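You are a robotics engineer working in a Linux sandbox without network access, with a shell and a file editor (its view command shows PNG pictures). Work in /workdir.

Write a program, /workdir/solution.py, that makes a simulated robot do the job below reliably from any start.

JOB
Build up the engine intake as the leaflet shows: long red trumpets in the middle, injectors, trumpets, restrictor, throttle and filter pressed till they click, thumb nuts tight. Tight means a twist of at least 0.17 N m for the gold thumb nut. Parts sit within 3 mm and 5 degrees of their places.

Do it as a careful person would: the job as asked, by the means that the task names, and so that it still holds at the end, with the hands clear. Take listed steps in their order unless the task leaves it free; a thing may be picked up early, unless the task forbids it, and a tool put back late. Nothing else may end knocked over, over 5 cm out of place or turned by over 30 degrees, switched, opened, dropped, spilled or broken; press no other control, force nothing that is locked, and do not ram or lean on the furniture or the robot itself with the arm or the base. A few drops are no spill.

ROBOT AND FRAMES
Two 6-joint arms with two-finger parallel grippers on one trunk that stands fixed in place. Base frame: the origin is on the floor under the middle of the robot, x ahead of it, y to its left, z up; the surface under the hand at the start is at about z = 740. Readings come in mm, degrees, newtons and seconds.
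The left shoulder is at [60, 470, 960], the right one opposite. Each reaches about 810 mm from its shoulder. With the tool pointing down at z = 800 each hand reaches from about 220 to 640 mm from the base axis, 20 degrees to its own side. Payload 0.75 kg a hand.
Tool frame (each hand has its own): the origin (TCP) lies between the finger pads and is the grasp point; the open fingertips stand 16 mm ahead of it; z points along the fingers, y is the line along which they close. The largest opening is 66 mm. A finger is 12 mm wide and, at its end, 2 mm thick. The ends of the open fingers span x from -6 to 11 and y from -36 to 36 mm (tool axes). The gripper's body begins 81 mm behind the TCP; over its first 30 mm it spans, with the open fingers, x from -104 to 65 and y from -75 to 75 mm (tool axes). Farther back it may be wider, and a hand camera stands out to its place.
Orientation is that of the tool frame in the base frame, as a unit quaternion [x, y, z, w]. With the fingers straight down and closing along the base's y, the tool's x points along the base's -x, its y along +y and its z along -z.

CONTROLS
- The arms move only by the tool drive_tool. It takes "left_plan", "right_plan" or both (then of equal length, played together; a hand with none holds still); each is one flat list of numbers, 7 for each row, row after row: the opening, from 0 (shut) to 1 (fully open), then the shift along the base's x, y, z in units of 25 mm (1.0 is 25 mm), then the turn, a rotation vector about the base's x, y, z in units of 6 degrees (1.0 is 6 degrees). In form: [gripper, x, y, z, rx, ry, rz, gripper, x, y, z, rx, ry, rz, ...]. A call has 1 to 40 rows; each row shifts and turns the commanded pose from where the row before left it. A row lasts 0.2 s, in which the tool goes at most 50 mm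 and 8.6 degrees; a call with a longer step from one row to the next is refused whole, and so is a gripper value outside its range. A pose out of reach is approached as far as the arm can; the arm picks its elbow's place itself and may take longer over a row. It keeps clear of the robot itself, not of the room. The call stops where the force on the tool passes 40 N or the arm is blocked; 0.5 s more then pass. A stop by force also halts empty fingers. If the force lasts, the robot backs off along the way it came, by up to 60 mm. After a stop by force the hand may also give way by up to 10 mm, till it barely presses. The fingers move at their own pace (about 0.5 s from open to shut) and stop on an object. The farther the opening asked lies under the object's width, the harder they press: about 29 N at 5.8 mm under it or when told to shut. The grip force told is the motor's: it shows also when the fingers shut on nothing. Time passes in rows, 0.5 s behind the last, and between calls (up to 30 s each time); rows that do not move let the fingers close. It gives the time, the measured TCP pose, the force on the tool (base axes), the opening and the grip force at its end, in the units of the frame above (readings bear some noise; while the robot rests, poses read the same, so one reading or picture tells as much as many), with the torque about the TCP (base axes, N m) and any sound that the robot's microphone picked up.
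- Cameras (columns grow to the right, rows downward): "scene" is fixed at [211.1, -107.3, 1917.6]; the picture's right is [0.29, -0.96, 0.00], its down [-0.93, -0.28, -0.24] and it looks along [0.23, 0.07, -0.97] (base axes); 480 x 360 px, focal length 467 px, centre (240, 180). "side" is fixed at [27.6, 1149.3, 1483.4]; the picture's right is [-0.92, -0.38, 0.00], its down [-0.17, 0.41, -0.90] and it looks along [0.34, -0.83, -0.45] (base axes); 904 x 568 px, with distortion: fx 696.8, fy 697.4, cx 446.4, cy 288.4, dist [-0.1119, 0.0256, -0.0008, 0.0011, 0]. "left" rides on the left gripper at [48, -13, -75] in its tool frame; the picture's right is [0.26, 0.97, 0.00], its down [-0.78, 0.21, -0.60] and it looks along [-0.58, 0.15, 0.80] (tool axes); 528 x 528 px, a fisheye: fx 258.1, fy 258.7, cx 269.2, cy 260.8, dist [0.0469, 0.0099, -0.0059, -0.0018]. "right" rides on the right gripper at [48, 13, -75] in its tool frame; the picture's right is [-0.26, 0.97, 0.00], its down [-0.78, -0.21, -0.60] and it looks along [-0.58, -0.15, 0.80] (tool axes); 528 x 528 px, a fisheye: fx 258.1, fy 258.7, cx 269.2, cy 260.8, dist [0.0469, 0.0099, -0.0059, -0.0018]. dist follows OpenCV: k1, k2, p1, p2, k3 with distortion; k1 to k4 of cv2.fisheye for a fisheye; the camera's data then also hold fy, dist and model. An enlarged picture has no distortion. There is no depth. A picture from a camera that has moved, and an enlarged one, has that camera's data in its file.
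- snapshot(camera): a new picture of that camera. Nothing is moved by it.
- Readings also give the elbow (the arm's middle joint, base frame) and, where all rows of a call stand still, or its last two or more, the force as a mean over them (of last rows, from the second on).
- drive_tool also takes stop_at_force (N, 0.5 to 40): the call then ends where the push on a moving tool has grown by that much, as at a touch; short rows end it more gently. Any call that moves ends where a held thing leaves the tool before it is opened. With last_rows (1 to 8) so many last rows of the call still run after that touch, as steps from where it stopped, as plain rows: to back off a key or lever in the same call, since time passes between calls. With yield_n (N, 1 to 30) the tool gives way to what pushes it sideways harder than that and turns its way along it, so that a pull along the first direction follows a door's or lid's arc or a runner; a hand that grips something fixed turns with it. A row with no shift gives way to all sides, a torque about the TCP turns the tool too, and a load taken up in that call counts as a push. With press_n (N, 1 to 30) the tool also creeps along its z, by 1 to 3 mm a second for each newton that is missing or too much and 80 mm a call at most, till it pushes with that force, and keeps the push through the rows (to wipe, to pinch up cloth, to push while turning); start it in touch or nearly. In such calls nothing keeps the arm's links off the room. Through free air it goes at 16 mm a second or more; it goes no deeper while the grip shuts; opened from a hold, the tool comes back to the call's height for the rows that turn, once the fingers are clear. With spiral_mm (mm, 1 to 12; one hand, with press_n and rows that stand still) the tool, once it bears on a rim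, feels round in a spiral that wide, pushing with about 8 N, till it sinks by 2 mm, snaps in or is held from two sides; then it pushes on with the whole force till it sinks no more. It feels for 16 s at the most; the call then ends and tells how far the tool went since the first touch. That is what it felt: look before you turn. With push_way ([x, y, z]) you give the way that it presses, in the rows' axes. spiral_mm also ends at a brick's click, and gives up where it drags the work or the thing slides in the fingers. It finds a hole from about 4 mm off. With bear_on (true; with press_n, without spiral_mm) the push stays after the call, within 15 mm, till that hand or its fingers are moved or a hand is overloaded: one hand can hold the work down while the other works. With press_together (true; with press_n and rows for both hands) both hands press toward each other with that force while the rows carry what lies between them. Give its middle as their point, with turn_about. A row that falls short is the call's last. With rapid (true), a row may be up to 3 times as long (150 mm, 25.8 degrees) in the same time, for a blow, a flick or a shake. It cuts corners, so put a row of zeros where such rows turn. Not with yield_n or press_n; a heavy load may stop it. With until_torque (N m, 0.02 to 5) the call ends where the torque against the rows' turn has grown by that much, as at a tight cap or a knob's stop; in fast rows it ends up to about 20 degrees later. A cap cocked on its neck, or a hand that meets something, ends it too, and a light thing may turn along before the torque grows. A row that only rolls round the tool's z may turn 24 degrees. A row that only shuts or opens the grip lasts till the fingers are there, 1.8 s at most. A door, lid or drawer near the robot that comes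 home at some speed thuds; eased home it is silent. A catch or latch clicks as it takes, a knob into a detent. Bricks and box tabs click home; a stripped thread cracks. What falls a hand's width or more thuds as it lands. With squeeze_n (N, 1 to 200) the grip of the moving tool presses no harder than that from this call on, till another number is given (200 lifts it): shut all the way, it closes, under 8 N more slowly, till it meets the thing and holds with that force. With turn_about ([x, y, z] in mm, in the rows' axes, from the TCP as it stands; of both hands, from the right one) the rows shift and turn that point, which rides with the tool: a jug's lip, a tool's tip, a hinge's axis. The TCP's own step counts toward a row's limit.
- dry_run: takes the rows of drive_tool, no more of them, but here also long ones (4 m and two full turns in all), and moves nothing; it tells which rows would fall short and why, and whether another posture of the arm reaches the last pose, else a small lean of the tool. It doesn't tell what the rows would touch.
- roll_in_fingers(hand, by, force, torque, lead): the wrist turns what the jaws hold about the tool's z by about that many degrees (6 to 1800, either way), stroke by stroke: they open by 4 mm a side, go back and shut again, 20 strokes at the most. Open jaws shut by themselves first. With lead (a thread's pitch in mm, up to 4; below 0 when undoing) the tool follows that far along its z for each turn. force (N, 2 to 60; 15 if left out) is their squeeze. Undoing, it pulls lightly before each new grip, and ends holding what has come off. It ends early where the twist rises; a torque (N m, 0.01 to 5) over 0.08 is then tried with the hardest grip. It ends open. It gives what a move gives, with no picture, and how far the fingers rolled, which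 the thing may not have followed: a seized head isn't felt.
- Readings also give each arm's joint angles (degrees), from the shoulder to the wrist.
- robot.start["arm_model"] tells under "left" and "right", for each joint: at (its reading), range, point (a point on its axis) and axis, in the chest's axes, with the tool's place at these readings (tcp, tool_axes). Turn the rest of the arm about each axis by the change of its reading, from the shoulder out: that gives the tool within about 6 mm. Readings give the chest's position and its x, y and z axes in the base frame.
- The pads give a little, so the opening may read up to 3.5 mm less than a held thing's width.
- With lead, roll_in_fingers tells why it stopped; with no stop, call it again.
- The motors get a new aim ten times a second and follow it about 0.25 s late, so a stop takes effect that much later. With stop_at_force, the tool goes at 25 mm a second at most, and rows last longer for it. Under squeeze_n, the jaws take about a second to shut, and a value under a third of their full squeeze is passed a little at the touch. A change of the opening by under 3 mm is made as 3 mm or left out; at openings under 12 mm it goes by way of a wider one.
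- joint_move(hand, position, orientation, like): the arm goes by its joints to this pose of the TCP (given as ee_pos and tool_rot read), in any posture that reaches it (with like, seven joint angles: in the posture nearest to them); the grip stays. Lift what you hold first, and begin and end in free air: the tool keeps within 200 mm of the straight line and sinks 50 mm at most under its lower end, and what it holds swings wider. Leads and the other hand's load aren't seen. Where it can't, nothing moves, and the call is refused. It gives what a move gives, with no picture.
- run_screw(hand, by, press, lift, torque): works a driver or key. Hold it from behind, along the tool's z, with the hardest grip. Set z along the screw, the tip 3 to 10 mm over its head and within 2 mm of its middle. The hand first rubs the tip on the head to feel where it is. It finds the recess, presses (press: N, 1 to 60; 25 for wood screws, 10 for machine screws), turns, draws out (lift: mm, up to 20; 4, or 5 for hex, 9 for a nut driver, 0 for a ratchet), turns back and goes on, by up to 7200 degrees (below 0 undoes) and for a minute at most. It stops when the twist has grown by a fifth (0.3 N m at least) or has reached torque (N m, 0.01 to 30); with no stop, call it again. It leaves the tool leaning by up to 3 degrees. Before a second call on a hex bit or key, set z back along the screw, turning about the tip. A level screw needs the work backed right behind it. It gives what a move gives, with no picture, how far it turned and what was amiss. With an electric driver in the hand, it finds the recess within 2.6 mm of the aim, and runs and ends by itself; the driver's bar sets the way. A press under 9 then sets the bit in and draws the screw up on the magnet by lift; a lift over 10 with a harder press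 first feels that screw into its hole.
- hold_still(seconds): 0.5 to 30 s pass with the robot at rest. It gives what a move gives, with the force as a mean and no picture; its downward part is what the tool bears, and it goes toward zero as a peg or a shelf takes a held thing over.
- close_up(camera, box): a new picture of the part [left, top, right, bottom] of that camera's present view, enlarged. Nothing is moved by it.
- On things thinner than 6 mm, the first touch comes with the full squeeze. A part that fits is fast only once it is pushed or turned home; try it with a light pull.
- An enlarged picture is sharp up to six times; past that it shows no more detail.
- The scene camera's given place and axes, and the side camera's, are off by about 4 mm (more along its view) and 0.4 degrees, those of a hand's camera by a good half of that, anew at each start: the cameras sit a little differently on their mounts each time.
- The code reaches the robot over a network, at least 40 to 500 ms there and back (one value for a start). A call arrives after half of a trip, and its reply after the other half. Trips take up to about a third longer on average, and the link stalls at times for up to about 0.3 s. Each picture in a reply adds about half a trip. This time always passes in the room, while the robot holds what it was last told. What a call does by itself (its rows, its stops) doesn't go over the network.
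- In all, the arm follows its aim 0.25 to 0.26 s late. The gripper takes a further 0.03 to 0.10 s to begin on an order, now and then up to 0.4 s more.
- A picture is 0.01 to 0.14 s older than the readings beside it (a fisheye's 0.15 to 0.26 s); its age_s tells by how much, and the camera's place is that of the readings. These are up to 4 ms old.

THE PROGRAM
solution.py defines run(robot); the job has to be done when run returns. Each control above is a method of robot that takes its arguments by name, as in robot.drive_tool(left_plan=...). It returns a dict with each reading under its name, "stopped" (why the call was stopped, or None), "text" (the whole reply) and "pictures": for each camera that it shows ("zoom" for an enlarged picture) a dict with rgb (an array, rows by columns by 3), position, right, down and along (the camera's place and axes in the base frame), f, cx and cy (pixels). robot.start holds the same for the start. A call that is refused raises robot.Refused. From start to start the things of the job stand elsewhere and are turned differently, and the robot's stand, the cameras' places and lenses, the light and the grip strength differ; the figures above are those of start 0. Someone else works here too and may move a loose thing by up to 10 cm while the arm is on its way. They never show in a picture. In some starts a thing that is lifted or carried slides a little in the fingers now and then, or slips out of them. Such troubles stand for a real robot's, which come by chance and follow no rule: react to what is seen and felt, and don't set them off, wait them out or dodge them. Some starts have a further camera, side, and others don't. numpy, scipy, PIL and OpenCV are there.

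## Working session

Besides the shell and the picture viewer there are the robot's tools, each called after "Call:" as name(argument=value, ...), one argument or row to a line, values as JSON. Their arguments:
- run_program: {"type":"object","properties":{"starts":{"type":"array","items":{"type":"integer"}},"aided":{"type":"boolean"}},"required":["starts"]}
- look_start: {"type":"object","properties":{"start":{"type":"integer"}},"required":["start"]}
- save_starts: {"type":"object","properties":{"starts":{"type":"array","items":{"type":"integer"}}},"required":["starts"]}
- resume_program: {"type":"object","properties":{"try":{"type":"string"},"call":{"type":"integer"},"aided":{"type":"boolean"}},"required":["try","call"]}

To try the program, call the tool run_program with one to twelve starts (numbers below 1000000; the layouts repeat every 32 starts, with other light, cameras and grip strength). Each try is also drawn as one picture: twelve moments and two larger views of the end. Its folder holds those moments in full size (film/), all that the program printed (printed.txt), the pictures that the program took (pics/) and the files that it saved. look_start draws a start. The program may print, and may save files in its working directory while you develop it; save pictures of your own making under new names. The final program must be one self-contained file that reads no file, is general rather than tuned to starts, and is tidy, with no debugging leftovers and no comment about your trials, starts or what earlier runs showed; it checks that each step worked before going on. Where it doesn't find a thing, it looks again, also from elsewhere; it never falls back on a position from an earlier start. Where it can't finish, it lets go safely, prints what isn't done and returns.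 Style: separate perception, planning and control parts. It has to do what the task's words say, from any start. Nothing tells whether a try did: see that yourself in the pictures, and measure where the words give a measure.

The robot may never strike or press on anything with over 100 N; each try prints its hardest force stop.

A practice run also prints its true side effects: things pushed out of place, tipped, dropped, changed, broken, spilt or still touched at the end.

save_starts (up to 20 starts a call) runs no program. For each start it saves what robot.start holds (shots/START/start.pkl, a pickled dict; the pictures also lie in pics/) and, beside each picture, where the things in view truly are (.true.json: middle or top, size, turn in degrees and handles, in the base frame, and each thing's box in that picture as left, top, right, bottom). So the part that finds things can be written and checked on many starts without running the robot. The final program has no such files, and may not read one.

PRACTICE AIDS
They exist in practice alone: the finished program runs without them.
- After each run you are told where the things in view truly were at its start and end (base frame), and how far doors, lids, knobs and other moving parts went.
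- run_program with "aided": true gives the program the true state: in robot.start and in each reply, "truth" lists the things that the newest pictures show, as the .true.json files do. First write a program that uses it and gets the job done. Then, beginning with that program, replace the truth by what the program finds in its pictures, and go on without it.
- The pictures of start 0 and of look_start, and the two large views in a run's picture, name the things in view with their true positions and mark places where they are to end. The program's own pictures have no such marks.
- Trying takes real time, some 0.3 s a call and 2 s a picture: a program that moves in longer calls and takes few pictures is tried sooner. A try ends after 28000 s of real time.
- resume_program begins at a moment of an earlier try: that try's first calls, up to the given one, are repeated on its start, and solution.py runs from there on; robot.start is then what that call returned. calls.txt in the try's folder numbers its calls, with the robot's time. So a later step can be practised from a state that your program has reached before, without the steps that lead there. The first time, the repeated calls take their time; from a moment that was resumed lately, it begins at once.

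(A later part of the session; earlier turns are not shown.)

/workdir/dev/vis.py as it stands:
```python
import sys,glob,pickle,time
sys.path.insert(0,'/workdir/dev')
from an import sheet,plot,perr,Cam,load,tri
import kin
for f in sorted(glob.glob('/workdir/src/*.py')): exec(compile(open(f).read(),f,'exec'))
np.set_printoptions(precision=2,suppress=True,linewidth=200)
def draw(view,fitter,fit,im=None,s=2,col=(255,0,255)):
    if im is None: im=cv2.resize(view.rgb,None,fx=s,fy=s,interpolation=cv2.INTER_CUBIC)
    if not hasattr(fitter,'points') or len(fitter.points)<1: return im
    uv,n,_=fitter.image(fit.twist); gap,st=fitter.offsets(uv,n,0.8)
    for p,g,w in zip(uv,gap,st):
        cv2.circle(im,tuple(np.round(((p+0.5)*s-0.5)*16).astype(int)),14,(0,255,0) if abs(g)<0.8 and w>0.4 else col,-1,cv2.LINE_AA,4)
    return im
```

```bash
cd /workdir && cp -r src src_v3
grep -v ' fit ' runs/025_start5/log.txt | awk '/CHECKPOINT nuts_on_the_cover/{f=1} f' | cut -c1-175; echo; grep -v ' fit ' runs/025_start1/log.txt | awk '/CHECKPOINT nuts_on_the_cover/{f=1} f' | cut -c1-175 | head -75
```

```text
1557 2698.6 CHECKPOINT nuts_on_the_cover
1557 2698.6 ===== restrictor [  0.   0. 123.]
1557 2698.6 PLAN 3.0 right lean 45 pick -8 place 45 [ 636. -235.] [549.  12. 863.]
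1565 2716.2 load [ 0.9  1.1 -0.1] tilt 0.2 open 42.5
1567 2721.4 load [ 1.   1.1 -0.3] tilt 0.4 open 42.5
1569 2721.4 SEEN plenum cover 0.62 [-0.5  1.1 -0.   0.1  0.1  0. ] T [554.0, 15.0] z[796.0, 872.0] yaw -90.0 tilt 0
1569 2721.4 goal [-0.4  1.2 -0.   0.  -0.   0. ]
1572 2728.1 hover off [ 0.4  1.4 14.   0.3 -1.1  0. ] F [14. 12. -4.] open 42.5
1574 2731.8 push 4 off [ 1.   2.4 10.4 -0.2 -1.2  0. ] F [-1. -0.  7.] open 42.5
1574 2731.8 AIM False off [ 1.   2.4 10.4 -0.2 -1.2  0. ] F [-1. -0.  7.] open 42.5
1578 2736.2 load [ 1.   1.1 -0.2] tilt 0.4 open 42.2
1580 2736.2 SEEN plenum cover 0.61 [-0.1  1.  -0.1  0.   0.  -0. ] T [554.0, 15.0] z[796.0, 872.0] yaw -90.0 tilt 0
1580 2736.2 goal [-0.   1.  -0.1  0.  -0.   0. ]
1588 2749.5 UNSETTLED [45. 44. 57. -0. 33. -3.]
1588 2749.5 hover off [ 1.   2.3 17.1 -0.6 -1.3  0. ] F [ 7.  7. -4.] open 42.2
1590 2753.4 push 4 off [ 1.2  2.5 10.  -0.9 -1.   0. ] F [3. 4. 7.] open 42.5
1590 2753.4 AIM False off [ 1.2  2.5 10.  -0.9 -1.   0. ] F [3. 4. 7.] open 42.5
1594 2758.0 load [ 1.   1.1 -0. ] tilt 0.5 open 42.2
1596 2758.0 SEEN plenum cover 0.60 [-0.2  1.2 -0.1  0.   0.1  0. ] T [554.0, 15.0] z[796.0, 872.0] yaw -90.0 tilt 0
1596 2758.0 goal [-0.2  1.3 -0.1  0.  -0.   0. ]
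1599 2764.6 hover off [ 0.8  1.3 12.  -0.3 -0.2  0. ] F [13. 12. -4.] open 42.2
1601 2768.2 push 4 off [ 2.8  1.6  9.8 -0.9  0.2  0. ] F [4. 4. 9.] open 42.2
1601 2768.2 AIM False off [ 2.8  1.6  9.8 -0.9  0.2  0. ] F [4. 4. 9.] open 42.2
1605 2772.6 load [ 1.   1.1 -0.4] tilt 1.2 open 42.2
1607 2772.6 SEEN plenum cover 0.60 [-0.2  1.   0.1  0.   0.   0. ] T [554.0, 15.0] z[796.0, 872.0] yaw -90.0 tilt 0
1607 2772.6 goal [-0.2  1.   0.1  0.  -0.   0. ]
1611 2780.4 hover off [-1.2  1.7 13.7 -0.1 -0.2  0. ] F [-11. -11.  -2.] open 42.2
1613 2784.2 push 4 off [-1.9  0.3  2.6  0.5  0.3  0. ] F [5. 5. 6.] open 42.2
1613 2784.2 AIM True off [-1.9  0.3  2.6  0.5  0.3  0. ] F [5. 5. 6.] open 42.2
1614 2785.6 low True off [-0.2  1.8  3.1  0.2 -0.2  0. ] F [-10. -10.   3.] open 41.9
1615 2787.5 push 5 off [-0.4  1.6  2.5  0.2  0.   0. ] F [-5. -5.  7.] open 41.9
1616 2787.5 load [ 1.1  1.2 -0.2] tilt 2.0 open 41.9
1617 2790.3 push 8 off [-2.  -0.7  2.3  1.5  1.7  0. ] F [-6. -8. 10.] open 41.9
1621 2795.1 SEEN restrictor 0.76 [-0.9  0.6  2.2 -0.2 -0.   0. ]
1630 2808.0 UNSETTLED [45. 44. 57. -2. 33. -3.]
1630 2808.0 hover r pinch [  0.2   1.3 198.4] h 45 l 46 F [-1. -2.  2.] Mz -0.04 open 36.0
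1632 2811.8 PUSH 8 r pinch [ -2.4   3.3 192.5] h 44 l 46 F [ 5.  5. 14.] Mz -0.04 open 35.6
1633 2813.6 PUSH 14 r pinch [ -2.3   2.3 192.3] h 44 l 45 F [ 2.  1. 17.] Mz -0.01 open 35.6
1634 2815.5   !  {}  ['heard: snap']
1634 2815.5 PUSH 20 r pinch [ -1.5   1.3 191.4] h 43 l 45 F [ 9.  8. 25.] Mz -0.18 open 35.6
1638 2820.3 SEEN restrictor 0.85 [-1.3  0.3  1.3 -0.   0.1  0. ]
1639 2822.2 CHECKPOINT restrictor
1639 2822.2 ===== throttle [  0.   0. 173.]
1639 2822.2 PLAN 3.8 right lean 45 pick 42 place 50 [ 650. -308.] [549.  12. 913.]
1647 2835.6 load [-0.3  1.  -0.5] tilt 0.4 open 44.3
1649 2841.4 load [-0.3  1.  -0.5] tilt 0.4 open 44.3
1651 2841.4 SEEN restrictor 0.80 [-1.3  0.3  1.1  0.1  0.1  0. ]
1651 2841.4 goal [-1.3  0.4  1.1  0.  -0.   0. ]
1653 2846.9 hover off [-1.3  0.7 16.  -0.7 -0.4  0.4] F [ 6.  7. -4.] open 44.3
1655 2850.6 push 4 off [-2.2 -0.1  2.6  0.4 -0.1 -0.2] F [3. 5. 4.] open 44.3
1655 2850.6 AIM True off [-2.2 -0.1  2.6  0.4 -0.1 -0.2] F [3. 5. 4.] open 44.3
1656 2852.1 low True off [-0.8  1.   2.8  0.4 -0.6 -0.5] F [0. 1. 6.] open 44.3
1657 2854.0 push 5 off [-0.8  0.6  2.1  0.5 -0.3 -0.7] F [-3. -2.  8.] open 44.3
1658 2854.0 load [-0.3  1.  -0.2] tilt 0.6 open 44.3
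1659 2857.2 push 8 off [-1.   0.3  1.8  0.4 -0.3 -0.6] F [-2. -0. 11.] open 44.3
1663 2862.0 SEEN throttle 0.68 [-1.1  0.4  2.2 -0.2 -0.1 -0.9]
1672 2875.0 UNSETTLED [ 44.  43.  53.   6.  39. -13.]
1672 2875.0 hover r pinch [ -2.4   0.3 226.3] h 50 l 46 F [-3. -2. -4.] Mz -0.04 open 28.2
1674 2878.6 PUSH 8 r pinch [ -1.5   1.6 223. ] h 49 l 46 F [ 7.  7. 15.] Mz 0.02 open 28.2
1675 2880.4 PUSH 14 r pinch [ -3.2   1.3 217.7] h 51 l 45 F [ 1.  2. 18.] Mz -0.12 open 28.2
1676 2882.3   !  {}  ['heard: snap']
1676 2882.3 PUSH 20 r pinch [ -5.1   2.7 217. ] h 52 l 45 F [ 9. 11. 26.] Mz 0.08 open 28.2
1680 2887.1 SEEN throttle 0.68 [-0.9  0.6  1.  -0.2 -0.1 -1.1]
1681 2889.4 CHECKPOINT throttle
1681 2889.4 ===== air filter [  0.   0. 203.]
1681 2889.4 PLAN 4.5 right lean 50 pick -20 place 45 [ 526. -302.] [549.  12. 943.]
1689 2901.5 load [ 2.3 -0.  14.4] tilt 3.9 open 40.6
1692 2908.3 load [-0.2  1.4 -0. ] tilt 3.6 open 46.8
1694 2908.3 SEEN throttle 0.62 [-1.1  0.6  1.2 -0.1 -0.1 -1.1]
1694 2908.3 goal [-1.2  0.6  1.2  0.  -0.   0. ]
1699 2918.5 hover off [-1.3  0.4 17.5 -0.4 -0.8  0. ] F [ 8.  8. -2.] open 47.1
1701 2922.5 push 4 off [-2.2 -0.4  3.5  0.3  0.2  0. ] F [-9. -8.  1.] open 47.1
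1701 2922.5 AIM True off [-2.2 -0.4  3.5  0.3  0.2  0. ] F [-9. -8.  1.] open 47.1
1702 2924.0 low True off [-1.4  0.5  3.5  0.1 -0.1  0. ] F [-4. -3.  3.] open 47.1
1703 2925.9 push 5 off [-1.6  0.1  3.3  0.1  0.   0. ] F [-4. -2.  6.] open 47.1
1704 2925.9 load [-0.4  1.2 -0.3] tilt 0.4 open 47.1
1705 2928.6 push 8 off [-2.4 -0.7  3.6  0.5  0.1  0. ] F [-7. -7.  7.] open 47.1
1709 2933.5 SEEN air filter 0.69 [-1.3  0.2  3.8 -0.6 -0.4  0. ]
1718 2946.2 UNSETTLED [45. 38. 53. -1. 38. -2.]
1718 2946.2 hover r pinch [ -2.5  -0.1 282. ] h 45 l 51 F [12. 13.  1.] Mz -0.01 open 13.9
1720 2949.8 PUSH 8 r pinch [ -2.2  -0.9 277.4] h 44 l 50 F [ 0.  1. 12.] Mz -0.02 open 13.9
1721 2951.6   !  {}  ['heard: snap']
1721 2951.6 PUSH 14 r pinch [ -2.9  -2.1 276.4] h 44 l 50 F [-3. -4. 17.] Mz 0.0 open 13.9
1725 2956.9 SEEN air filter 0.71 [-1.5  0.2  2.8 -0.6 -0.4 -0. ]
1726 2958.8 CHECKPOINT air_filter

1489 2388.2 CHECKPOINT nuts_on_the_cover
1489 2388.2 ===== restrictor [  0.   0. 123.]
1489 2388.2 PLAN 1.4 right lean 35 pick 73 place 48 [ 522. -169.] [502.  17. 863.]
1499 2407.1 load [1.  0.9 0.6] tilt 0.3 open 42.2
1501 2411.2 load [1.1 0.9 0.6] tilt 0.2 open 42.2
1503 2411.2 SEEN plenum cover 0.59 [ 0.2  0.1 -0.9  0.1 -0.1 -0.4] T [505.0, 14.0] z[796.0, 872.0] yaw -90.0 tilt 0
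1503 2411.2 goal [ 0.4  0.  -0.9 -0.   0.   0. ]
1511 2422.9 UNSETTLED [47. 40. 60.  3. 43. -5.]
1511 2422.9 hover off [-0.8  1.7 12.6  0.6 -1.3 -0. ] F [-12. -13.  -2.] open 42.2
1512 2424.7 AIM True off [ 0.7  0.3  3.7  0.9 -0.6 -0. ] F [ 0. -0.  3.] open 41.9
1513 2426.2 low True off [ 2.1  2.3  2.6  0.4 -1.  -0. ] F [2. 2. 8.] open 41.9
1514 2428.0 push 5 off [ 2.1  1.9  2.3  0.3 -0.7 -0. ] F [-4. -4.  8.] open 41.9
1515 2428.0 load [1.1 0.9 0.6] tilt 4.0 open 41.9
1516 2430.6 push 8 off [-0.8 -2.4  2.   2.7  3.2 -0. ] F [ 0.  0. 13.] open 41.9
1520 2435.1 SEEN restrictor 0.73 [-0.1 -0.4  4.  -0.2 -0.2 -0. ]
1525 2442.1 hover r pinch [  1.3   0.6 198.4] h 47 l 36 F [1. 1. 3.] Mz 0.01 open 36.0
1527 2445.6 PUSH 8 r pinch [ -1.5   2.2 192.1] h 47 l 35 F [-7. -8.  9.] Mz -0.03 open 35.0
1528 2447.3 PUSH 14 r pinch [ -1.5   1.9 191.7] h 46 l 34 F [-2. -3. 17.] Mz -0.03 open 35.0
1529 2449.1 PUSH 20 r pinch [ -1.    1.2 191.3] h 45 l 34 F [ 2.  2. 22.] Mz 0.0 open 34.6
1530 2450.8 PUSH 25 r pinch [ -0.9   0.7 191. ] h 45 l 34 F [ 5.  4. 28.] Mz 0.12 open 34.6
1531 2452.6 PUSH 29 r pinch [ -1.2  -0.7 191. ] h 44 l 34 F [-3. -4. 30.] Mz 0.0 open 34.6
1532 2454.3   !  {} row 6 (right hand): the force on the tool passed its limit at 40 N (the readings are from after the stop); CMD=MEAS []
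1532 2454.3 PUSH 32 r pinch [ -1.5   0.2 192.6] h 44 l 34 F [-6. -6. -1.] Mz 0.0 open 35.6
1535 2458.8 MISHAP the restrictor didn't click
1544 2464.9 SURVEY {'injec': 0, 'fuel ': 0, 'rack': 1, 'plenu': 0, 'short': 0, 'long ': 0, 'restr': 0, 'thumb': 0, 'air f': 1, 'throt': 1, 'pilla': 0}
1544 2464.9 ===== restrictor [  0.   0. 123.]
1546 2476.3 SEEN restrictor 0.72 [-0.4 -1.2  2.1 -0.1  0.1 -0. ]
1552 2484.2 hover r pinch [  0.9  -0.1 198.3] h 48 l 36 F [ 5.  5. -3.] Mz -0.05 open 36.0
1554 2487.7 PUSH 8 r pinch [  2.1  -0.  193.3] h 48 l 36 F [-0.  0. 14.] Mz -0.01 open 36.0
1555 2489.5   !  {}  ['heard: snap']
1555 2489.5 PUSH 14 r pinch [  1.5  -0.3 192.2] h 48 l 35 F [ 4.  3. 19.] Mz -0.04 open 36.0
1559 2493.9 SEEN restrictor 0.77 [-0.9 -0.6  1.4  0.   0.  -0. ]
1560 2495.7 CHECKPOINT restrictor
1560 2495.7 ===== throttle [  0.   0. 173.]
1560 2495.7 PLAN 2.0 right lean 35 pick 56 place 60 [ 585. -303.] [502.  17. 913.]
1567 2506.7 load [ 0.5  0.8 -0.7] tilt 0.3 open 45.2
1569 2512.2 load [ 0.5  0.8 -0.7] tilt 0.3 open 45.2
1571 2512.2 SEEN restrictor 0.80 [-1.  -0.8  0.9  0.   0.1 -0. ]
1571 2512.2 goal [-1.  -0.8  0.9 -0.   0.   0. ]
1579 2524.2 UNSETTLED [ 45.  40.  56.  12.  48. -24.]
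1579 2524.2 hover off [-2.7 -1.2 14.8  0.7 -1.   0.9] F [-11. -10.  -2.] open 44.9
1581 2527.7 push 4 off [-0.9 -1.7  3.4  0.8 -0.6  0.6] F [8. 9. 8.] open 44.9
1581 2527.7 AIM True off [-0.9 -1.7  3.4  0.8 -0.6  0.6] F [8. 9. 8.] open 44.9
1582 2529.1 low True off [ 0.5 -0.3  3.   0.4 -1.2  0.7] F [ 0. -0.  6.] open 44.9
1583 2530.8 push 5 off [ 0.5 -0.5  2.6  0.4 -1.2  1. ] F [-5. -3. 10.] open 44.9
1584 2530.8 load [1.  0.7 0.3] tilt 0.8 open 44.9
1585 2533.8 push 8 off [ 0.5 -0.6  1.4  0.5 -0.7 -3.3] F [-5. -4. 12.] open 44.9
1589 2538.2 SEEN throttle 0.65 [-0.9 -0.9  1.9 -0.3 -0.2 -2.8]
1598 2550.0 UNSETTLED [ 46.  40.  52.   9.  52. -21.]
1598 2550.0 hover r pinch [ -1.1  -0.3 226.1] h 60 l 35 F [-10. -10.  -2.] Mz 0.02 open 29.0
1600 2553.4 PUSH 8 r pinch [ -0.9   1.2 222.6] h 59 l 35 F [ 4.  4. 13.] Mz 0.02 open 28.4
1601 2555.2 PUSH 14 r pinch [ -0.9   0.7 222.1] h 58 l 35 F [-4. -4. 16.] Mz -0.08 open 28.4
1602 2556.9 PUSH 20 r pinch [ -1.2  -0.1 221.6] h 56 l 34 F [-6. -7. 20.] Mz -0.14 open 28.1
1603 2558.7 PUSH 25 r pinch [ -1.   -0.5 221.2] h 55 l 34 F [ 9. 10. 31.] Mz -0.11 open 27.7
1604 2560.1   !  {} row 5 (right hand): the force on the tool passed its limit at 40 N (the readings are from after the stop); CMD=MEAS ['heard: snap']
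1604 2560.1 PUSH 29 r pinch [ -0.8  -0.3 221.5] h 53 l 34 F [-8. -7. -2.] Mz -0.02 open 28.7
1608 2564.6 SEEN throttle 0.70 [-0.4 -0.5  0.9 -0.3 -0.2 -8.1]
1609 2566.6 CHECKPOINT throttle
1609 2566.6 ===== air filter [  0.   0. 203.]
1609 2566.6 PLAN 2.6 right lean 40 pick -16 place 48 [ 467. -287.] [502.  17. 943.]
1621 2580.8 load [ 1.5 -0.1 12.9] tilt 3.8 open 41.9
1623 2587.1 load [ 2.3 -1.3  9. ] tilt 1.7 open 46.9
1625 2587.1 SEEN throttle 0.59 [-0.7 -0.4  1.  -0.1 -0.1 -8. ]
1625 2587.1 goal [-0.7 -0.4  1.  -0.   0.   0. ]
1633 2598.7 UNSETTLED [48. 39. 43.  2. 61. -3.]
1633 2598.7 hover off [-0.1  0.6 17.6 -0.  -0.7  0. ] F [-6. -8. -4.] open 47.2
1634 2600.6 AIM True off [ 1.6  2.8  4.9  0.5 -0.3  0. ] F [4. 5. 4.] open 47.2
1635 2602.0 low True off [ 1.6  2.6  4.2  0.1 -0.6  0. ] F [ 1.  1. -3.] open 47.2
1636 2603.7 push 5 off [ 1.9  2.3  3.9 -0.1 -0.5  0. ] F [ -9. -10.   4.] open 47.2
1637 2603.7 load [ 2.2 -1.3  8.7] tilt 0.8 open 47.2
1641 2608.7 load [ 2.3 -1.3  8.7] tilt 0.2 open 47.2
1643 2608.7 SEEN throttle 0.55 [-0.6 -0.   1.  -0.1 -0.1 -8. ]
1643 2608.7 goal [-0.7 -0.1  1.  -0.   0.   0. ]
1645 2613.1 hover off [-1.2 -0.2 15.7 -0.3 -0.5  0. ] F [14. 16.  3.] open 47.2
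1646 2614.9 AIM True off [-1.2 -1.6  5.2  0.5  0.5  0. ] F [-4. -5. -0.] open 47.2
```

View /workdir/runs/025_start5/film.png

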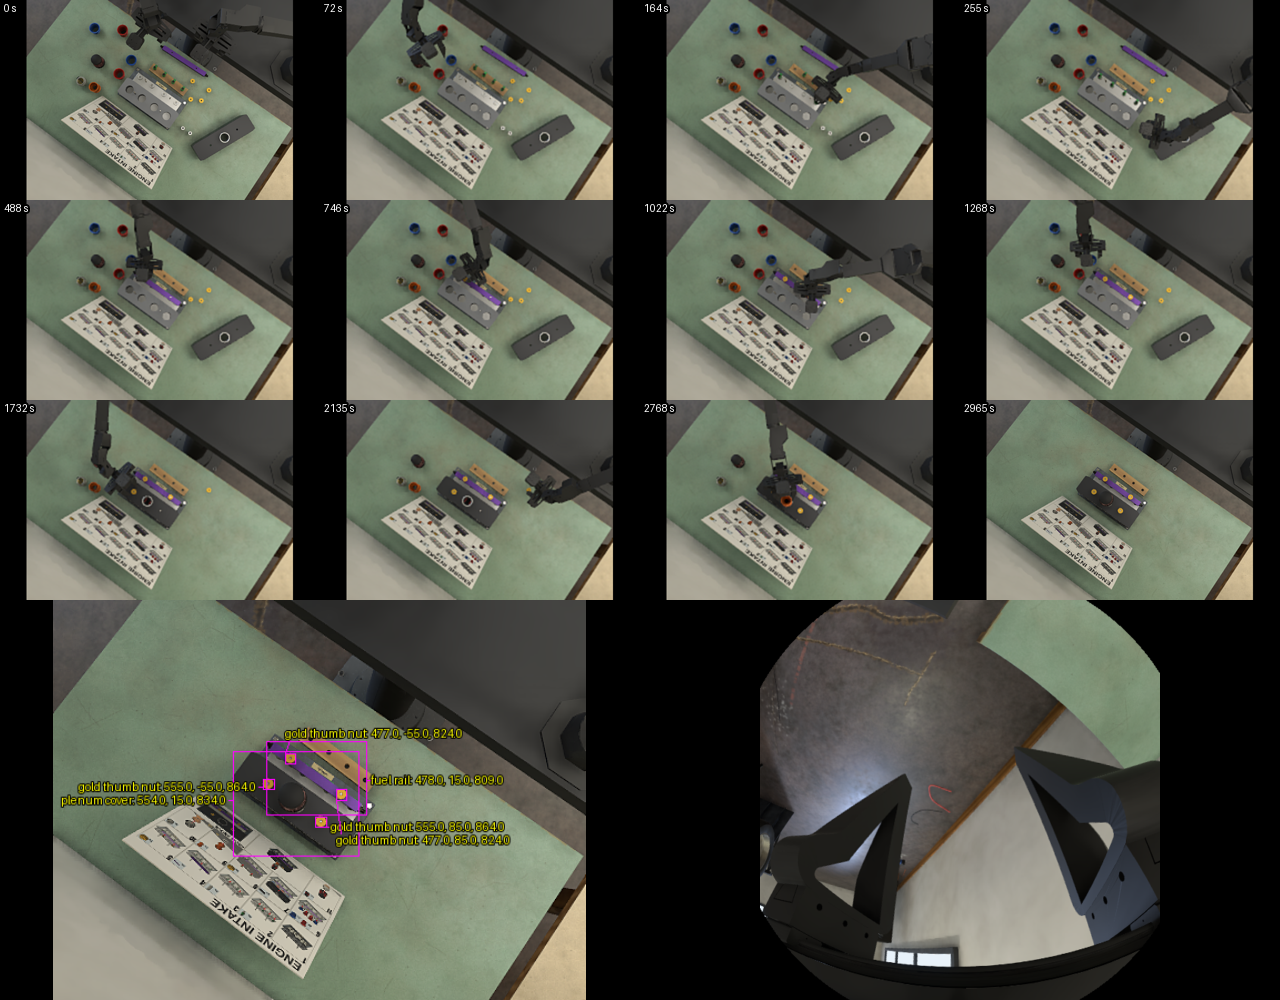

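```bash
cd /workdir && cat > dev/st.py <<'E'
import sys,re,glob
# summary of presses / pecks per part for runs
for f in sorted(glob.glob('/workdir/runs/%s_start*/log.txt'%sys.argv[1])):
    print(f.split('/')[-2]); line=''; last=''
    for l in open(f):
        if ' fit ' in l: continue
        w=l.split()
        if len(w)<3: continue
        if w[2]=='=====':
            if line: print('  ',line)
            line='%s %s:'%(w[0],w[3][:5]); strokes=0
        elif w[2]=='PLAN' and len(w)>6: line+=' %s%s'%(w[4][0],w[6])
        elif w[2]=='AIM': line+=' +' if w[3]=='True' else ' -'
        elif w[2] in('push','PUSH') and int(w[3])>=8: line+=' %s%s'%(w[2][0],w[3])
        elif 'snap' in l: line+=' *'
        elif w[2]=='UNSETTLED': line+=' U'
        elif w[2]=='MISHAP': line+=' <%s>'%' '.join(w[-3:])
        elif w[2]=='stroke': line+='!' if w[3]=='True' else '.'
        elif w[2]=='STROKES': line+=' S%s%s '%(w[3][0],re.findall(r'[\d.]+',l.split('[')[1])[0])
        if 'passed its limit' in l: line+=' F'
    print('  ',line)
E
python dev/st.py 025 | cut -c1-150
```

```text
025_start0
   41 injec: r45 - + * p8
   72 injec: r45 U U + p8 p14 * p20
   107 injec: l45 + p8 * p14
   132 injec: r45 + p8 p14 * p20
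   159 pilla: l45 U - +
   202 pilla: l40 +
   227 fuel: r20 U +
   257 thumb: r25 + Sr0. ..............!!!
   482 thumb: l25 + Sl30. ................ U..!!.!!!
   770 short: r45 <in the fingers> +
   803 short: r45 U + p8 U P8 * P14
   848 long: r35 U + + p8 P8 * P14
   898 long: r25 + p8 P8 * P14
   933 short: r20 U + p8 P8 P14 * P20
   974 plenu: l50 F F F F U + F F F U +
   1032 thumb: r35 U + Sr35. ...................!.!.!!!
   1333 thumb: l30 <where it was>
   1346 thumb: l30 + Sl45. .........................!....!......!....!.!!.... U..! <didn't get tight>
   1887 thumb: Sl45. .!!........!!!
   2030 restr: r35 U + p8 U P8 P14 P20 P25 P29 F P32 <restrictor didn't click>
   2092 restr: P8 P14 P20 P25 P29 P32 <restrictor didn't click>
   2116 restr: U P8 * P14
   2135 throt: r40 + p8 P8 P14 P20 * P25
   2176 air: r40 U + p8 P8 * P14
025_start1
   40 injec: r45 + + * p8
   72 injec: l45 + p8 * p14
   95 injec: l45 + p8 * p14
   119 injec: l45 + p8 p14 * p20
   149 pilla: l25 U +
   178 pilla: l15 +
   202 fuel: l25 +
   230 thumb: l25 - - - + Sr0. ...............!!!!!!
   524 thumb: l10 <where it was>
   536 thumb: l20 - + Sl0. ...!.......!...!!!
   780 short: r45 U + p8 P8 * P14
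   821 long: l35 U + p8 P8 * P14
   865 long: r25 + p8 P8 P14 * P20
   906 short: r20 + p8 P8 * P14
   944 plenu: l35 U +
   977 thumb: l40 - - + Sr40. ..!.........!!..!. F!!!
   1239 thumb: l20 - - - + Sl25. .................!!!
   1489 restr: r35 U + p8 P8 P14 P20 P25 P29 F P32 <restrictor didn't click>
   1544 restr: P8 * P14
   1560 throt: r35 U + p8 U P8 P14 P20 P25 * F P29
   1609 air: r40 U + + p8 <in its place>
   1664 air: <filter was found>
   1672 air: <filter was found>
   1680 air: <filter was found>
   1688 air: <filter was found>
   1696 air: <filter was found>
025_start2
   41 injec: l45 + * p8
   67 injec: l45 U + p8 * p14
   95 injec: r45 + p8 * p14
   122 injec: l45 + p8 * p14
   150 pilla: l40 + - - +
   210 pilla: l20 +
   234 fuel: l30 +
   260 thumb: r30 + Sr25. ................!!!
   494 thumb: l15 U - - - - - - - <doesn't go in> +
   606 thumb: l15 + Sl20. ................!!.!!!
   879 short: r10 U + l20 + p8 P8 * P14
   946 long: l45 - + p8 U P8 * P14
   998 long: r30 + p8 P8 P14 P20 F P25 P29 F P32 <trumpet didn't click>
   1050 long: P8 P14 P20 F P25 F P29 F P32 <trumpet didn't click>
   1074 long: P8 P14 P20 F P25 F P29 F P32 <trumpet didn't click>
   1099 long: P8 P14 P20 P25 P29 F P32 <trumpet didn't click>
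   1127 long: P8 P14 P20 P25 P29 F P32 <trumpet didn't click>
   1153 long: P8 P14 P20 P25 P29 F P32 <trumpet didn't click>
025_start3
   41 injec: l45 + p8 * p14
   68 injec: r45 + p8 * p14
   96 injec: r45 + p8 * p14
   119 injec: l45 + p8 * p14
   149 pilla: l30 +
   173 pilla: l35 +
   201 fuel: l15 - U +
   242 thumb: l25 U + Sr10. ..............!!!
   469 thumb: l15 + Sl0. ...............!!!
   698 short: r10 U + l20 + p8 P8 * P14
   760 long: r40 + p8 P8 * P14
   794 long: r25 + p8 U P8 P14 * P20
   832 short: r25 + p8 U P8 P14 * P20
   872 plenu: l35 +
   898 thumb: l40 + Sr40. ...................!...!!!
   1198 thumb: l20 - + Sl35. ................!.!.!!.!!!
   1528 restr: r35 + p8 P8 P14 P20 P25 P29 P32 <restrictor didn't click>
   1584 restr: P8 P14 * P20
   1598 throt: r40 <left the fingers>
   1621 throt: r50 + p8 P8 P14 P20 P25 P29 P32 <throttle didn't click>
   1675 throt: P8 P14 P20 P25 <throttle didn't click>
   1702 throt: P8 P14 P20 F P25 P29 F P32 <throttle didn't click>
   1728 throt: P8 P14 P20 P25 P29 F P32 <throttle didn't click>
   1754 throt: P8 P14 P20 F P25 P29 F P32 <throttle didn't click>
025_start5
   41 injec: r45 + p8 * p14
   64 injec: l45 + p8 * p14
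   92 injec: l45 + * p8
   117 injec: l45 + p8 * p14
   143 pilla: l35 +
   168 pilla: l20 +
   195 fuel: l25 U +
   225 thumb: r30 - + Sr30. ........... U.....!!!
   476 thumb: l15 U U + Sl15. ...............!!!
   715 short: r15 + l20 U + p8 P8 * P14
   774 long: r45 + p8 P8 * P14
   813 long: r35 U + + p8 P8 * P14
   864 short: r25 U + p8 P8 P14 * P20
   905 plenu: l40 U + +
   949 thumb: l45 + Sr45. ........................!!!
   1230 thumb: l25 + Sl40. .......... U!.............!.!!!
   1557 restr: r45 - U - - + p8 U P8 P14 * P20
   1639 throt: r45 + p8 U P8 P14 * P20
   1681 air: r50 + p8 U P8 * P14
025_start6
   40 injec: r45 + p8 * p14
   64 injec: l45 U - + p8 * p14
   101 injec: l45 + p8 * p14
   126 injec: l45 + p8 p14 * p20
   153 pilla: l35 U - U - +
   208 pilla: l20 U - U - U +
   269 fuel: l25 - - U +
   320 thumb: l35 - + Sr25. ................!!!
   568 thumb: l10 + Sl15. ..............!!!
   785 short: l40 - U - + p8 P8 P14 * P20
   842 long: r45 + p8 P8 * P14
   877 long: r35 <where it was>
   888 long: r35 + p8 P8 P14 * P20
   926 short: r20 + p8 P8 * P14
   962 plenu: l40 <left the fingers>
   981 plenu: l40 +
   1007 thumb: l45 U + Sr45. ........................!!..!...!.!.!.!!!
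   1434 thumb: l25 + Sl40. ........................!!!
   1744 restr: r45 U + p8 U P8 * P14
   1791 throt: r45 + p8 P8 P14 <throttle didn't click>
   1833 throt: P8 P14 P20 F P25 F P29 F P32 <throttle didn't click>
   1857 throt: P8 * P14
   1873 air: r50 U + p8 U P8 * P14
```

```bash
cd /workdir/dev && python m1.py 025_start1 right 1589 1605; python m1.py 025_start5 right 1621 1634
```

```text
1590 1 dc [0. 0. 0. 0. 0. 0.] dq [ 0.01 -0.06  0.04 -0.01  0.02  0.02] q-c [-0.24  1.13  0.28  0.66 -0.28 -0.51] 
1591 4 dc [ 0.95  2.2   1.22 -2.1  -0.9   2.55] dq [ 0.85  0.87  0.56 -2.08 -0.52  2.91] q-c [-0.34 -0.2  -0.39  0.68  0.1  -0.15] 
1592 3 dc [ 0.    0.12 -0.01 -0.36  0.12 -0.32] dq [ 0.03  0.01  0.35 -0.54  0.34 -0.61] q-c [-0.32 -0.3  -0.03  0.5   0.32 -0.44] 
1593 3 dc [-0.01 -0.01  0.    0.44 -0.7   0.44] dq [ 0.06  0.05  0.    0.16 -0.81  0.6 ] q-c [-0.25 -0.25 -0.03  0.21  0.2  -0.28] 
1594 3 dc [ 0.   -0.02 -0.56 -0.54  0.64  0.11] dq [-0.06 -0.05 -0.42 -0.32  0.54  0.2 ] q-c [-0.31 -0.28  0.11  0.43  0.1  -0.18] 
1595 3 dc [-0.    0.13 -0.01  0.53  0.02 -0.34] dq [ 0.01  0.35 -0.43  0.7   0.34 -0.49] q-c [-0.3  -0.06 -0.31  0.61  0.42 -0.33] 
1596 3 dc [ 0.    0.01 -0.01 -0.82  0.42  0.52] dq [ 0.02 -0.04  0.18 -1.01 -0.02  0.89] q-c [-0.28 -0.11 -0.12  0.41 -0.01  0.04] 
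1597 3 dc [ 0.   -0.01  0.01  0.67 -0.37 -0.7 ] dq [-0.01  0.06 -0.12  0.84 -0.12 -1.16] q-c [-0.29 -0.05 -0.25  0.58  0.24 -0.42] 
1598 3 dc [-0.    0.01 -0.01 -0.68  0.44  0.79] dq [ 0.01  0.   -0.11 -0.46  0.64  0.53] q-c [-0.28 -0.06 -0.34  0.81  0.44 -0.68] 
1599 5 dc [-0.    0.95 -0.09 -0.    0.04  0.01] dq [ 0.07  0.31  0.01 -0.22 -0.64  0.88] q-c [-0.21 -0.7  -0.24  0.59 -0.23  0.19] 
1600 6 dc [-0.05  0.88  0.71 -0.3   0.27  0.78] dq [ 0.03  0.08 -0.03  0.18  0.26  0.85] q-c [-0.14 -1.5  -0.99  1.07 -0.25  0.26] 
1601 6 dc [0.03 1.02 0.42 0.02 0.73 0.83] dq [-0.07  0.04 -0.03  0.14  0.15  1.35] q-c [-0.24 -2.48 -1.44  1.2  -0.83  0.78] 
1602 6 dc [-0.08  0.98  0.43 -0.02  0.62  1.33] dq [-0.01 -0.12  0.26 -0.12 -0.04  1.8 ] q-c [-0.16 -3.58 -1.6   1.11 -1.49  1.25] 
1603 6 dc [-0.02  0.66  0.64 -0.19  0.35  1.77] dq [-0.02  0.06 -0.09 -0.09  0.16  1.7 ] q-c [-0.16 -4.18 -2.33  1.21 -1.69  1.18] 
1604 6 dc [-0.21 -4.23 -2.21  1.38 -1.91  2.67] dq [-0.05 -0.05  0.11  0.17 -0.22  1.48] q-c [0. 0. 0. 0. 0. 0.] S
1605 6 dc [-0.   -1.36 -0.37 -0.    0.   -0.  ] dq [ 0.01 -0.02 -0.6  -0.19  0.37  0.26] q-c [ 0.01  1.34 -0.23 -0.19  0.37  0.26] 
1622 1 dc [0. 0. 0. 0. 0. 0.] dq [-0.03 -0.07 -0.04  0.6   0.01 -0.86] q-c [ 0.07  1.92 -0.74 -0.19  0.34  0.04] 
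1623 6 dc [-0.23 -0.41  7.65  0.24 -8.42 -1.02] dq [-0.22 -0.73  7.9  -0.51 -8.74 -0.22] q-c [ 0.08  1.61 -0.5  -0.93  0.02  0.84] 
1624 3 dc [ 0.   -0.16  0.02  1.29 -0.51 -1.24] dq [ 0.02  0.   -0.04  1.47 -0.27 -1.28] q-c [ 0.1   1.77 -0.56 -0.76  0.26  0.8 ] 
1625 3 dc [ 0.   -0.14  0.01 -0.58 -0.04  0.32] dq [-0.01  0.   -0.13 -0.61  0.27  0.51] q-c [ 0.09  1.92 -0.7  -0.78  0.56  0.99] 
1626 3 dc [-0.   -0.09  0.01  0.67 -0.14 -0.46] dq [-0.01 -0.37  0.41  0.74 -0.61 -0.54] q-c [ 0.08  1.64 -0.3  -0.72  0.09  0.9 ] 
1627 3 dc [ 0.    1.72 -0.14 -0.58 -0.19  0.07] dq [-0.04  0.07 -0.19 -0.26 -0.27 -0.38] q-c [ 0.03 -0.   -0.36 -0.39  0.02  0.45] 
1628 3 dc [-0.    0.14 -0.02  0.52  0.48  0.13] dq [ 0.05  0.07 -0.1   0.11  0.34  0.31] q-c [ 0.09 -0.08 -0.44 -0.79 -0.12  0.62] 
1629 3 dc [ 0.    0.11 -0.02 -0.48  0.26  0.14] dq [-0.05 -0.09  0.5  -0.34  0.05  0.54] q-c [ 0.04 -0.27  0.08 -0.65 -0.34  1.02] 
1630 3 dc [ 0.   -0.01  0.02  0.54 -0.72 -0.63] dq [ 0.06  0.09 -0.19 -0.05 -0.62 -0.61] q-c [ 0.1  -0.17 -0.13 -1.24 -0.24  1.05] 
1631 6 dc [-0.    0.92 -0.1   0.    0.04 -0.  ] dq [-0.03  0.51 -0.31  0.7   0.19  0.16] q-c [ 0.07 -0.58 -0.33 -0.54 -0.1   1.2 ] 
1632 6 dc [0.07 1.09 0.82 0.59 1.24 0.25] dq [ 0.02  0.05  0.04  0.89  0.28 -0.02] q-c [ 0.03 -1.63 -1.11 -0.24 -1.07  0.93] 
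1633 6 dc [ 0.02  1.07  0.5   0.88  0.85 -0.03] dq [-0.18 -0.05  0.05  0.69  0.18  0.13] q-c [-0.17 -2.74 -1.56 -0.44 -1.74  1.1 ] 
1634 6 dc [-0.19  0.96  0.52  0.66  0.73  0.11] dq [-0.24  0.11 -0.11  0.75  0.2   1.37] q-c [-0.22 -3.59 -2.19 -0.35 -2.27  2.36] 
```

```bash
cd /workdir && grep -v ' fit ' runs/025_start2/log.txt | awk '$1>=998 && $1<=1125' | cut -c1-150 | grep -v SURVEY; grep -v ' fit ' runs/025_start3/log.txt | awk '$1>=1598 && $1<=1720' | cut -c1-150 | grep -v SURVEY
```

```text
 998 2075.9 SEEN long trumpet 0.84 [ 0.2  0.1  1.4 -0.  -0.   0. ] T [555.0, 50.0] z[788.0, 838.0] yaw -120.0 tilt 0
 998 2075.9 ===== long trumpet [  0. -35.  48.]
 998 2075.9 PLAN 1.5 right lean 30 pick 73 place 43 [ 478. -198.] [539. -19. 788.]
1006 2098.4 load [-0.9  0.5  0.1] tilt 1.0 open 49.3 T [494.0, -199.0] z[785.0, 836.0] yaw -87.0 tilt 1
1008 2103.5 load [-0.9  0.5  0.1] tilt 0.3 open 49.3 T [552.0, -18.0] z[813.0, 863.0] yaw -117.0 tilt 0
1016 2117.7 hover off [ 1.1  1.4 14.2 -0.7 -1.1 -0. ] F [-1. -1. -5.] open 49.3
1018 2122.1 push 4 off [-0.2 -0.7  3.  -0.  -0.7 -0. ] F [3. 1. 4.] open 49.3
1018 2122.1 AIM True off [-0.2 -0.7  3.  -0.  -0.7 -0. ] F [3. 1. 4.] open 49.3
1019 2123.9 low True off [ 2.   1.9  3.  -0.5 -1.1 -0. ] F [1. 1. 3.] open 49.3
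1020 2126.2 push 5 off [ 1.9  1.3  1.7 -0.5 -1.  -0. ] F [7. 6. 9.] open 49.3
1021 2126.2 load [-0.8  0.5 -0.2] tilt 0.6 open 49.3 T [555.0, -20.0] z[789.0, 839.0] yaw -118.0 tilt 1
1022 2129.7 push 8 off [ 0.7  0.4  1.8  0.5 -0.4 -0. ] F [ 5.  6. 13.] open 49.3
1026 2135.6 SEEN long trumpet 0.82 [ 0.3  0.7  2.6 -0.1 -0.1  0. ] T [555.0, -20.0] z[789.0, 839.0] yaw -118.0 tilt 0
1030 2143.6 hover r pinch [  2.8 -32.4 113.1] h 43 l 30 F [-8. -7.  1.] Mz 0.01 open 44.2
1032 2147.8 PUSH 8 r pinch [  2.2 -31.7 111.2] h 45 l 30 F [ 0.  0. 11.] Mz 0.17 open 44.5
1033 2150.0 PUSH 14 r pinch [  1.5 -31.9 110.4] h 47 l 30 F [11. 11. 18.] Mz 0.17 open 44.5
1034 2152.2 PUSH 20 r pinch [  0.7 -32.3 109.6] h 49 l 30 F [ 7.  8. 25.] Mz 0.16 open 44.8
1035 2154.5   !  {} row 6 (right hand): the force on the tool passed its limit at 40 N (the readings are from after the stop); CMD=MEAS []
1035 2154.5 PUSH 25 r pinch [ -1.5 -30.9 109.4] h 51 l 30 F [-0. -0.  2.] Mz 0.0 open 44.2
1036 2156.8 PUSH 29 r pinch [ -2.  -30.9 108.7] h 51 l 30 F [12. 11. 23.] Mz 0.4 open 44.5
1037 2158.4   !  {} row 4 (right hand): the force on the tool passed its limit at 40 N (the readings are from after the stop); CMD=MEAS []
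1037 2158.4 PUSH 32 r pinch [ -2.5 -30.8 109.6] h 51 l 30 F [-3. -3.  2.] Mz -0.02 open 44.2
1040 2164.3 MISHAP the long trumpet didn't click
1050 2170.8 ===== long trumpet [  0. -35.  48.]
1052 2192.3 SEEN long trumpet 0.80 [ 0.2  0.4  2.5 -0.1 -0.1  0. ] T [555.0, -20.0] z[789.0, 839.0] yaw -111.0 tilt 0
1054 2196.8 hover r pinch [  2.9 -32.8 114.4] h 43 l 31 F [-1. -1.  4.] Mz 0.04 open 44.2
1056 2201.5 PUSH 8 r pinch [  2.5 -32.4 111.5] h 45 l 31 F [11. 11. 13.] Mz 0.14 open 44.5
1057 2203.7 PUSH 14 r pinch [  1.5 -32.4 110.7] h 48 l 30 F [15. 14. 21.] Mz 0.15 open 44.5
1058 2205.8 PUSH 20 r pinch [  0.5 -32.9 109.6] h 50 l 30 F [12. 11. 26.] Mz 0.24 open 45.1
1059 2208.1   !  {} row 6 (right hand): the force on the tool passed its limit at 40 N (the readings are from after the stop); CMD=MEAS []
1059 2208.1 PUSH 25 r pinch [ -1.9 -31.2 109.8] h 51 l 30 F [1. 2. 2.] Mz 0.0 open 44.2
1060 2210.2   !  {} row 6 (right hand): the force on the tool passed its limit at 40 N (the readings are from after the stop); CMD=MEAS []
1060 2210.2 PUSH 29 r pinch [ -3.9 -30.6 109.6] h 53 l 29 F [-3. -2.  2.] Mz 0.01 open 44.2
1061 2212.1   !  {} row 5 (right hand): the force on the tool passed its limit at 40 N (the readings are from after the stop); CMD=MEAS []
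1061 2212.1 PUSH 32 r pinch [ -4.5 -31.  108.9] h 54 l 29 F [-1.  1.  1.] Mz 0.02 open 44.2
1064 2217.7 MISHAP the long trumpet didn't click
1074 2224.3 ===== long trumpet [  0. -35.  48.]
1076 2246.0 SEEN long trumpet 0.81 [ 0.2  0.5  2.5 -0.1 -0.1  0. ] T [555.0, -20.0] z[789.0, 839.0] yaw -102.0 tilt 0
1079 2252.6 hover r pinch [  2.4 -32.8 113.8] h 44 l 31 F [-1. -2.  4.] Mz 0.02 open 44.2
1081 2256.8 PUSH 8 r pinch [  2.1 -31.7 111.3] h 46 l 31 F [ 6.  5. 12.] Mz 0.24 open 44.2
1082 2259.1 PUSH 14 r pinch [  1.4 -31.9 110.4] h 48 l 31 F [ 5.  4. 18.] Mz 0.21 open 44.5
1083 2261.3 PUSH 20 r pinch [  0.8 -31.9 109.5] h 49 l 31 F [10.  9. 26.] Mz 0.15 open 45.1
1084 2263.6   !  {} row 6 (right hand): the force on the tool passed its limit at 40 N (the readings are from after the stop); CMD=MEAS []
1084 2263.6 PUSH 25 r pinch [ -1.6 -29.9 109.8] h 50 l 31 F [0. 0. 1.] Mz -0.03 open 44.2
1085 2265.6   !  {} row 5 (right hand): the force on the tool passed its limit at 40 N (the readings are from after the stop); CMD=MEAS []
1085 2265.6 PUSH 29 r pinch [ -2.6 -29.7 109.3] h 51 l 31 F [1. 0. 2.] Mz 0.03 open 44.2
1086 2267.6   !  {} row 5 (right hand): the force on the tool passed its limit at 40 N (the readings are from after the stop); CMD=MEAS []
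1086 2267.6 PUSH 32 r pinch [ -3.1 -29.9 109.4] h 51 l 31 F [1. 0. 2.] Mz 0.01 open 44.2
1089 2273.3 MISHAP the long trumpet didn't click
1099 2279.8 ===== long trumpet [  0. -35.  48.]
1101 2301.6 SEEN long trumpet 0.80 [ 0.4  0.2  2.6 -0.1 -0.1  0. ] T [555.0, -21.0] z[789.0, 839.0] yaw -97.0 tilt 0
1107 2312.5 hover r pinch [  3.  -32.9 113.1] h 44 l 30 F [5. 4. 4.] Mz 0.25 open 44.2
1109 2316.7 PUSH 8 r pinch [  3.  -32.8 112.7] h 44 l 30 F [ 7.  6. 14.] Mz 0.09 open 44.2
1110 2318.9 PUSH 14 r pinch [  2.7 -33.1 112.2] h 45 l 30 F [ 3.  2. 18.] Mz 0.24 open 44.2
1111 2321.2 PUSH 20 r pinch [  1.9 -33.2 111.6] h 47 l 30 F [-1. -1. 24.] Mz 0.27 open 44.5
1112 2323.4 PUSH 25 r pinch [  0.5 -33.9 110.3] h 49 l 29 F [ 9.  8. 29.] Mz 0.38 open 44.8
1113 2325.6 PUSH 29 r pinch [ -0.3 -33.7 109.4] h 50 l 29 F [10.  8. 35.] Mz 0.33 open 45.8
1114 2327.1   !  {} row 3 (right hand): the force on the tool passed its limit at 40 N (the readings are from after the stop); CMD=MEAS []
1114 2327.1 PUSH 32 r pinch [ -1.1 -33.  110.4] h 51 l 29 F [1. 2. 2.] Mz -0.02 open 44.2
1117 2332.9 MISHAP the long trumpet didn't click
1598 2847.0 CHECKPOINT restrictor
1598 2847.0 ===== throttle [  0.   0. 173.]
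1598 2847.0 PLAN 2.1 right lean 40 pick 48 place 60 [ 612. -296.] [507.  23. 913.]
1608 2864.1   !  {} row 6 (right hand): the held thing left the tool; CMD=MEAS []
1608 2864.1 MISHAP the throttle has left the fingers
1621 2873.9 ===== throttle [  0.   0. 173.]
1621 2873.9 PLAN 6.3 right lean 50 pick -14 place 90 [ 634. -197.] [507.  23. 913.]
1629 2896.5 load [-1.2  0.7  0.5] tilt 0.4 open 45.0
1631 2903.4 load [-1.1  0.7  0.5] tilt 0.2 open 45.0
1633 2903.4 SEEN restrictor 0.79 [-0.7  0.2  1.3  0.   0.2 -0. ]
1633 2903.4 goal [-0.7  0.4  1.3 -0.  -0.   0. ]
1639 2914.2 hover off [-0.4  0.5 15.6 -1.   0.2  0. ] F [-16. -11.  -2.] open 45.0
1640 2916.1 AIM True off [-0.3  0.6  4.4 -0.5  1.  -0.1] F [-5. -3.  1.] open 45.0
1641 2917.6 low True off [-0.2  1.2  1.   0.1  0.5 -0.8] F [-5. -3.  5.] open 45.0
1642 2919.5 push 5 off [-0.3  1.2  0.9  0.2  0.5 -0.8] F [ 3.  0. 13.] open 45.0
1643 2919.5 load [-1.1  0.7  0.6] tilt 0.2 open 45.0
1644 2922.8 push 8 off [-0.2  1.3  0.9  0.1  0.1 -0.8] F [ 3.  2. 16.] open 45.0
1648 2928.5 SEEN throttle 0.49 [ 0.   0.6  1.5  0.1 -0.1 -1. ]
1655 2939.1 hover r pinch [  0.3  -0.3 227.7] h 90 l 50 F [ 9.  6. -2.] Mz 0.02 open 28.1
1657 2943.0 PUSH 8 r pinch [ -1.6   2.  221.5] h 89 l 50 F [-5. -2. 12.] Mz -0.21 open 28.1
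1658 2944.9 PUSH 14 r pinch [ -2.1   1.8 221. ] h 89 l 50 F [ 5.  3. 20.] Mz 0.13 open 28.1
1659 2946.7 PUSH 20 r pinch [ -3.5   0.6 217.5] h 90 l 49 F [-8. -6. 21.] Mz -0.36 open 27.6
1660 2948.6 PUSH 25 r pinch [ -4.1  -0.  216.8] h 92 l 49 F [13.  9. 34.] Mz 0.03 open 27.6
1661 2950.5 PUSH 29 r pinch [ -4.9  -0.9 215.8] h 94 l 49 F [10.  6. 38.] Mz 0.01 open 28.1
1662 2952.4 PUSH 32 r pinch [ -5.5  -1.7 214.9] h 96 l 48 F [-1. -1. 37.] Mz -0.28 open 28.3
1665 2957.5 MISHAP the throttle didn't click
1675 2963.4 ===== throttle [  0.   0. 173.]
1677 2976.1 SEEN throttle 0.38 [-0.1 -0.   0.2  0.  -0.  -2.2]
1684 2986.4 hover r pinch [ -0.2  -0.2 226.3] h 90 l 51 F [ 0.  0. -5.] Mz -0.05 open 28.1
1686 2990.2 PUSH 8 r pinch [ -1.4   1.3 221.6] h 89 l 51 F [ 6.  5. 13.] Mz 0.02 open 28.1
1687 2992.2 PUSH 14 r pinch [ -2.9   0.9 216.4] h 90 l 50 F [ 3.  1. 18.] Mz 0.1 open 27.8
1688 2994.1 PUSH 20 r pinch [ -4.4   0.8 216.1] h 92 l 50 F [10.  6. 28.] Mz -0.01 open 27.6
1689 2996.0 PUSH 25 r pinch [ -5.6  -0.1 215. ] h 94 l 50 F [10.  7. 33.] Mz 0.14 open 28.1
1692 3001.2 MISHAP the throttle didn't click
1702 3007.0 ===== throttle [  0.   0. 173.]
1704 3019.0 SEEN throttle 0.38 [ 0.   0.3  0.1  0.  -0.  -3.4]
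1708 3025.3 hover r pinch [  0.3  -0.3 227.2] h 90 l 50 F [19. 13. -0.] Mz 0.15 open 28.1
1710 3029.2 PUSH 8 r pinch [  0.3  -0.5 221.8] h 90 l 50 F [-6. -5.  8.] Mz -0.2 open 27.8
1711 3031.1 PUSH 14 r pinch [  1.3  -2.7 221.6] h 91 l 50 F [ 6.  4. 19.] Mz -0.13 open 27.8
1712 3032.9 PUSH 20 r pinch [  1.6  -4.2 221.3] h 92 l 50 F [ 9.  6. 26.] Mz 0.09 open 27.8
1713 3034.6   !  {} row 5 (right hand): the force on the tool passed its limit at 40 N (the readings are from after the stop); CMD=MEAS []
1713 3034.6 PUSH 25 r pinch [  2.3  -5.5 219.3] h 90 l 50 F [-7. -4. -3.] Mz -0.16 open 28.1
1714 3036.5 PUSH 29 r pinch [  1.3  -7.9 218.9] h 89 l 50 F [20. 14. 33.] Mz 0.09 open 28.1
1715 3037.5   !  {} row 2 (right hand): the force on the tool passed its limit at 40 N (the readings are from after the stop); CMD=MEAS []
1715 3037.5 PUSH 32 r pinch [  1.3  -7.6 218.7] h 88 l 49 F [-4. -3. -1.] Mz -0.1 open 28.1
1718 3043.2 MISHAP the throttle didn't click
```

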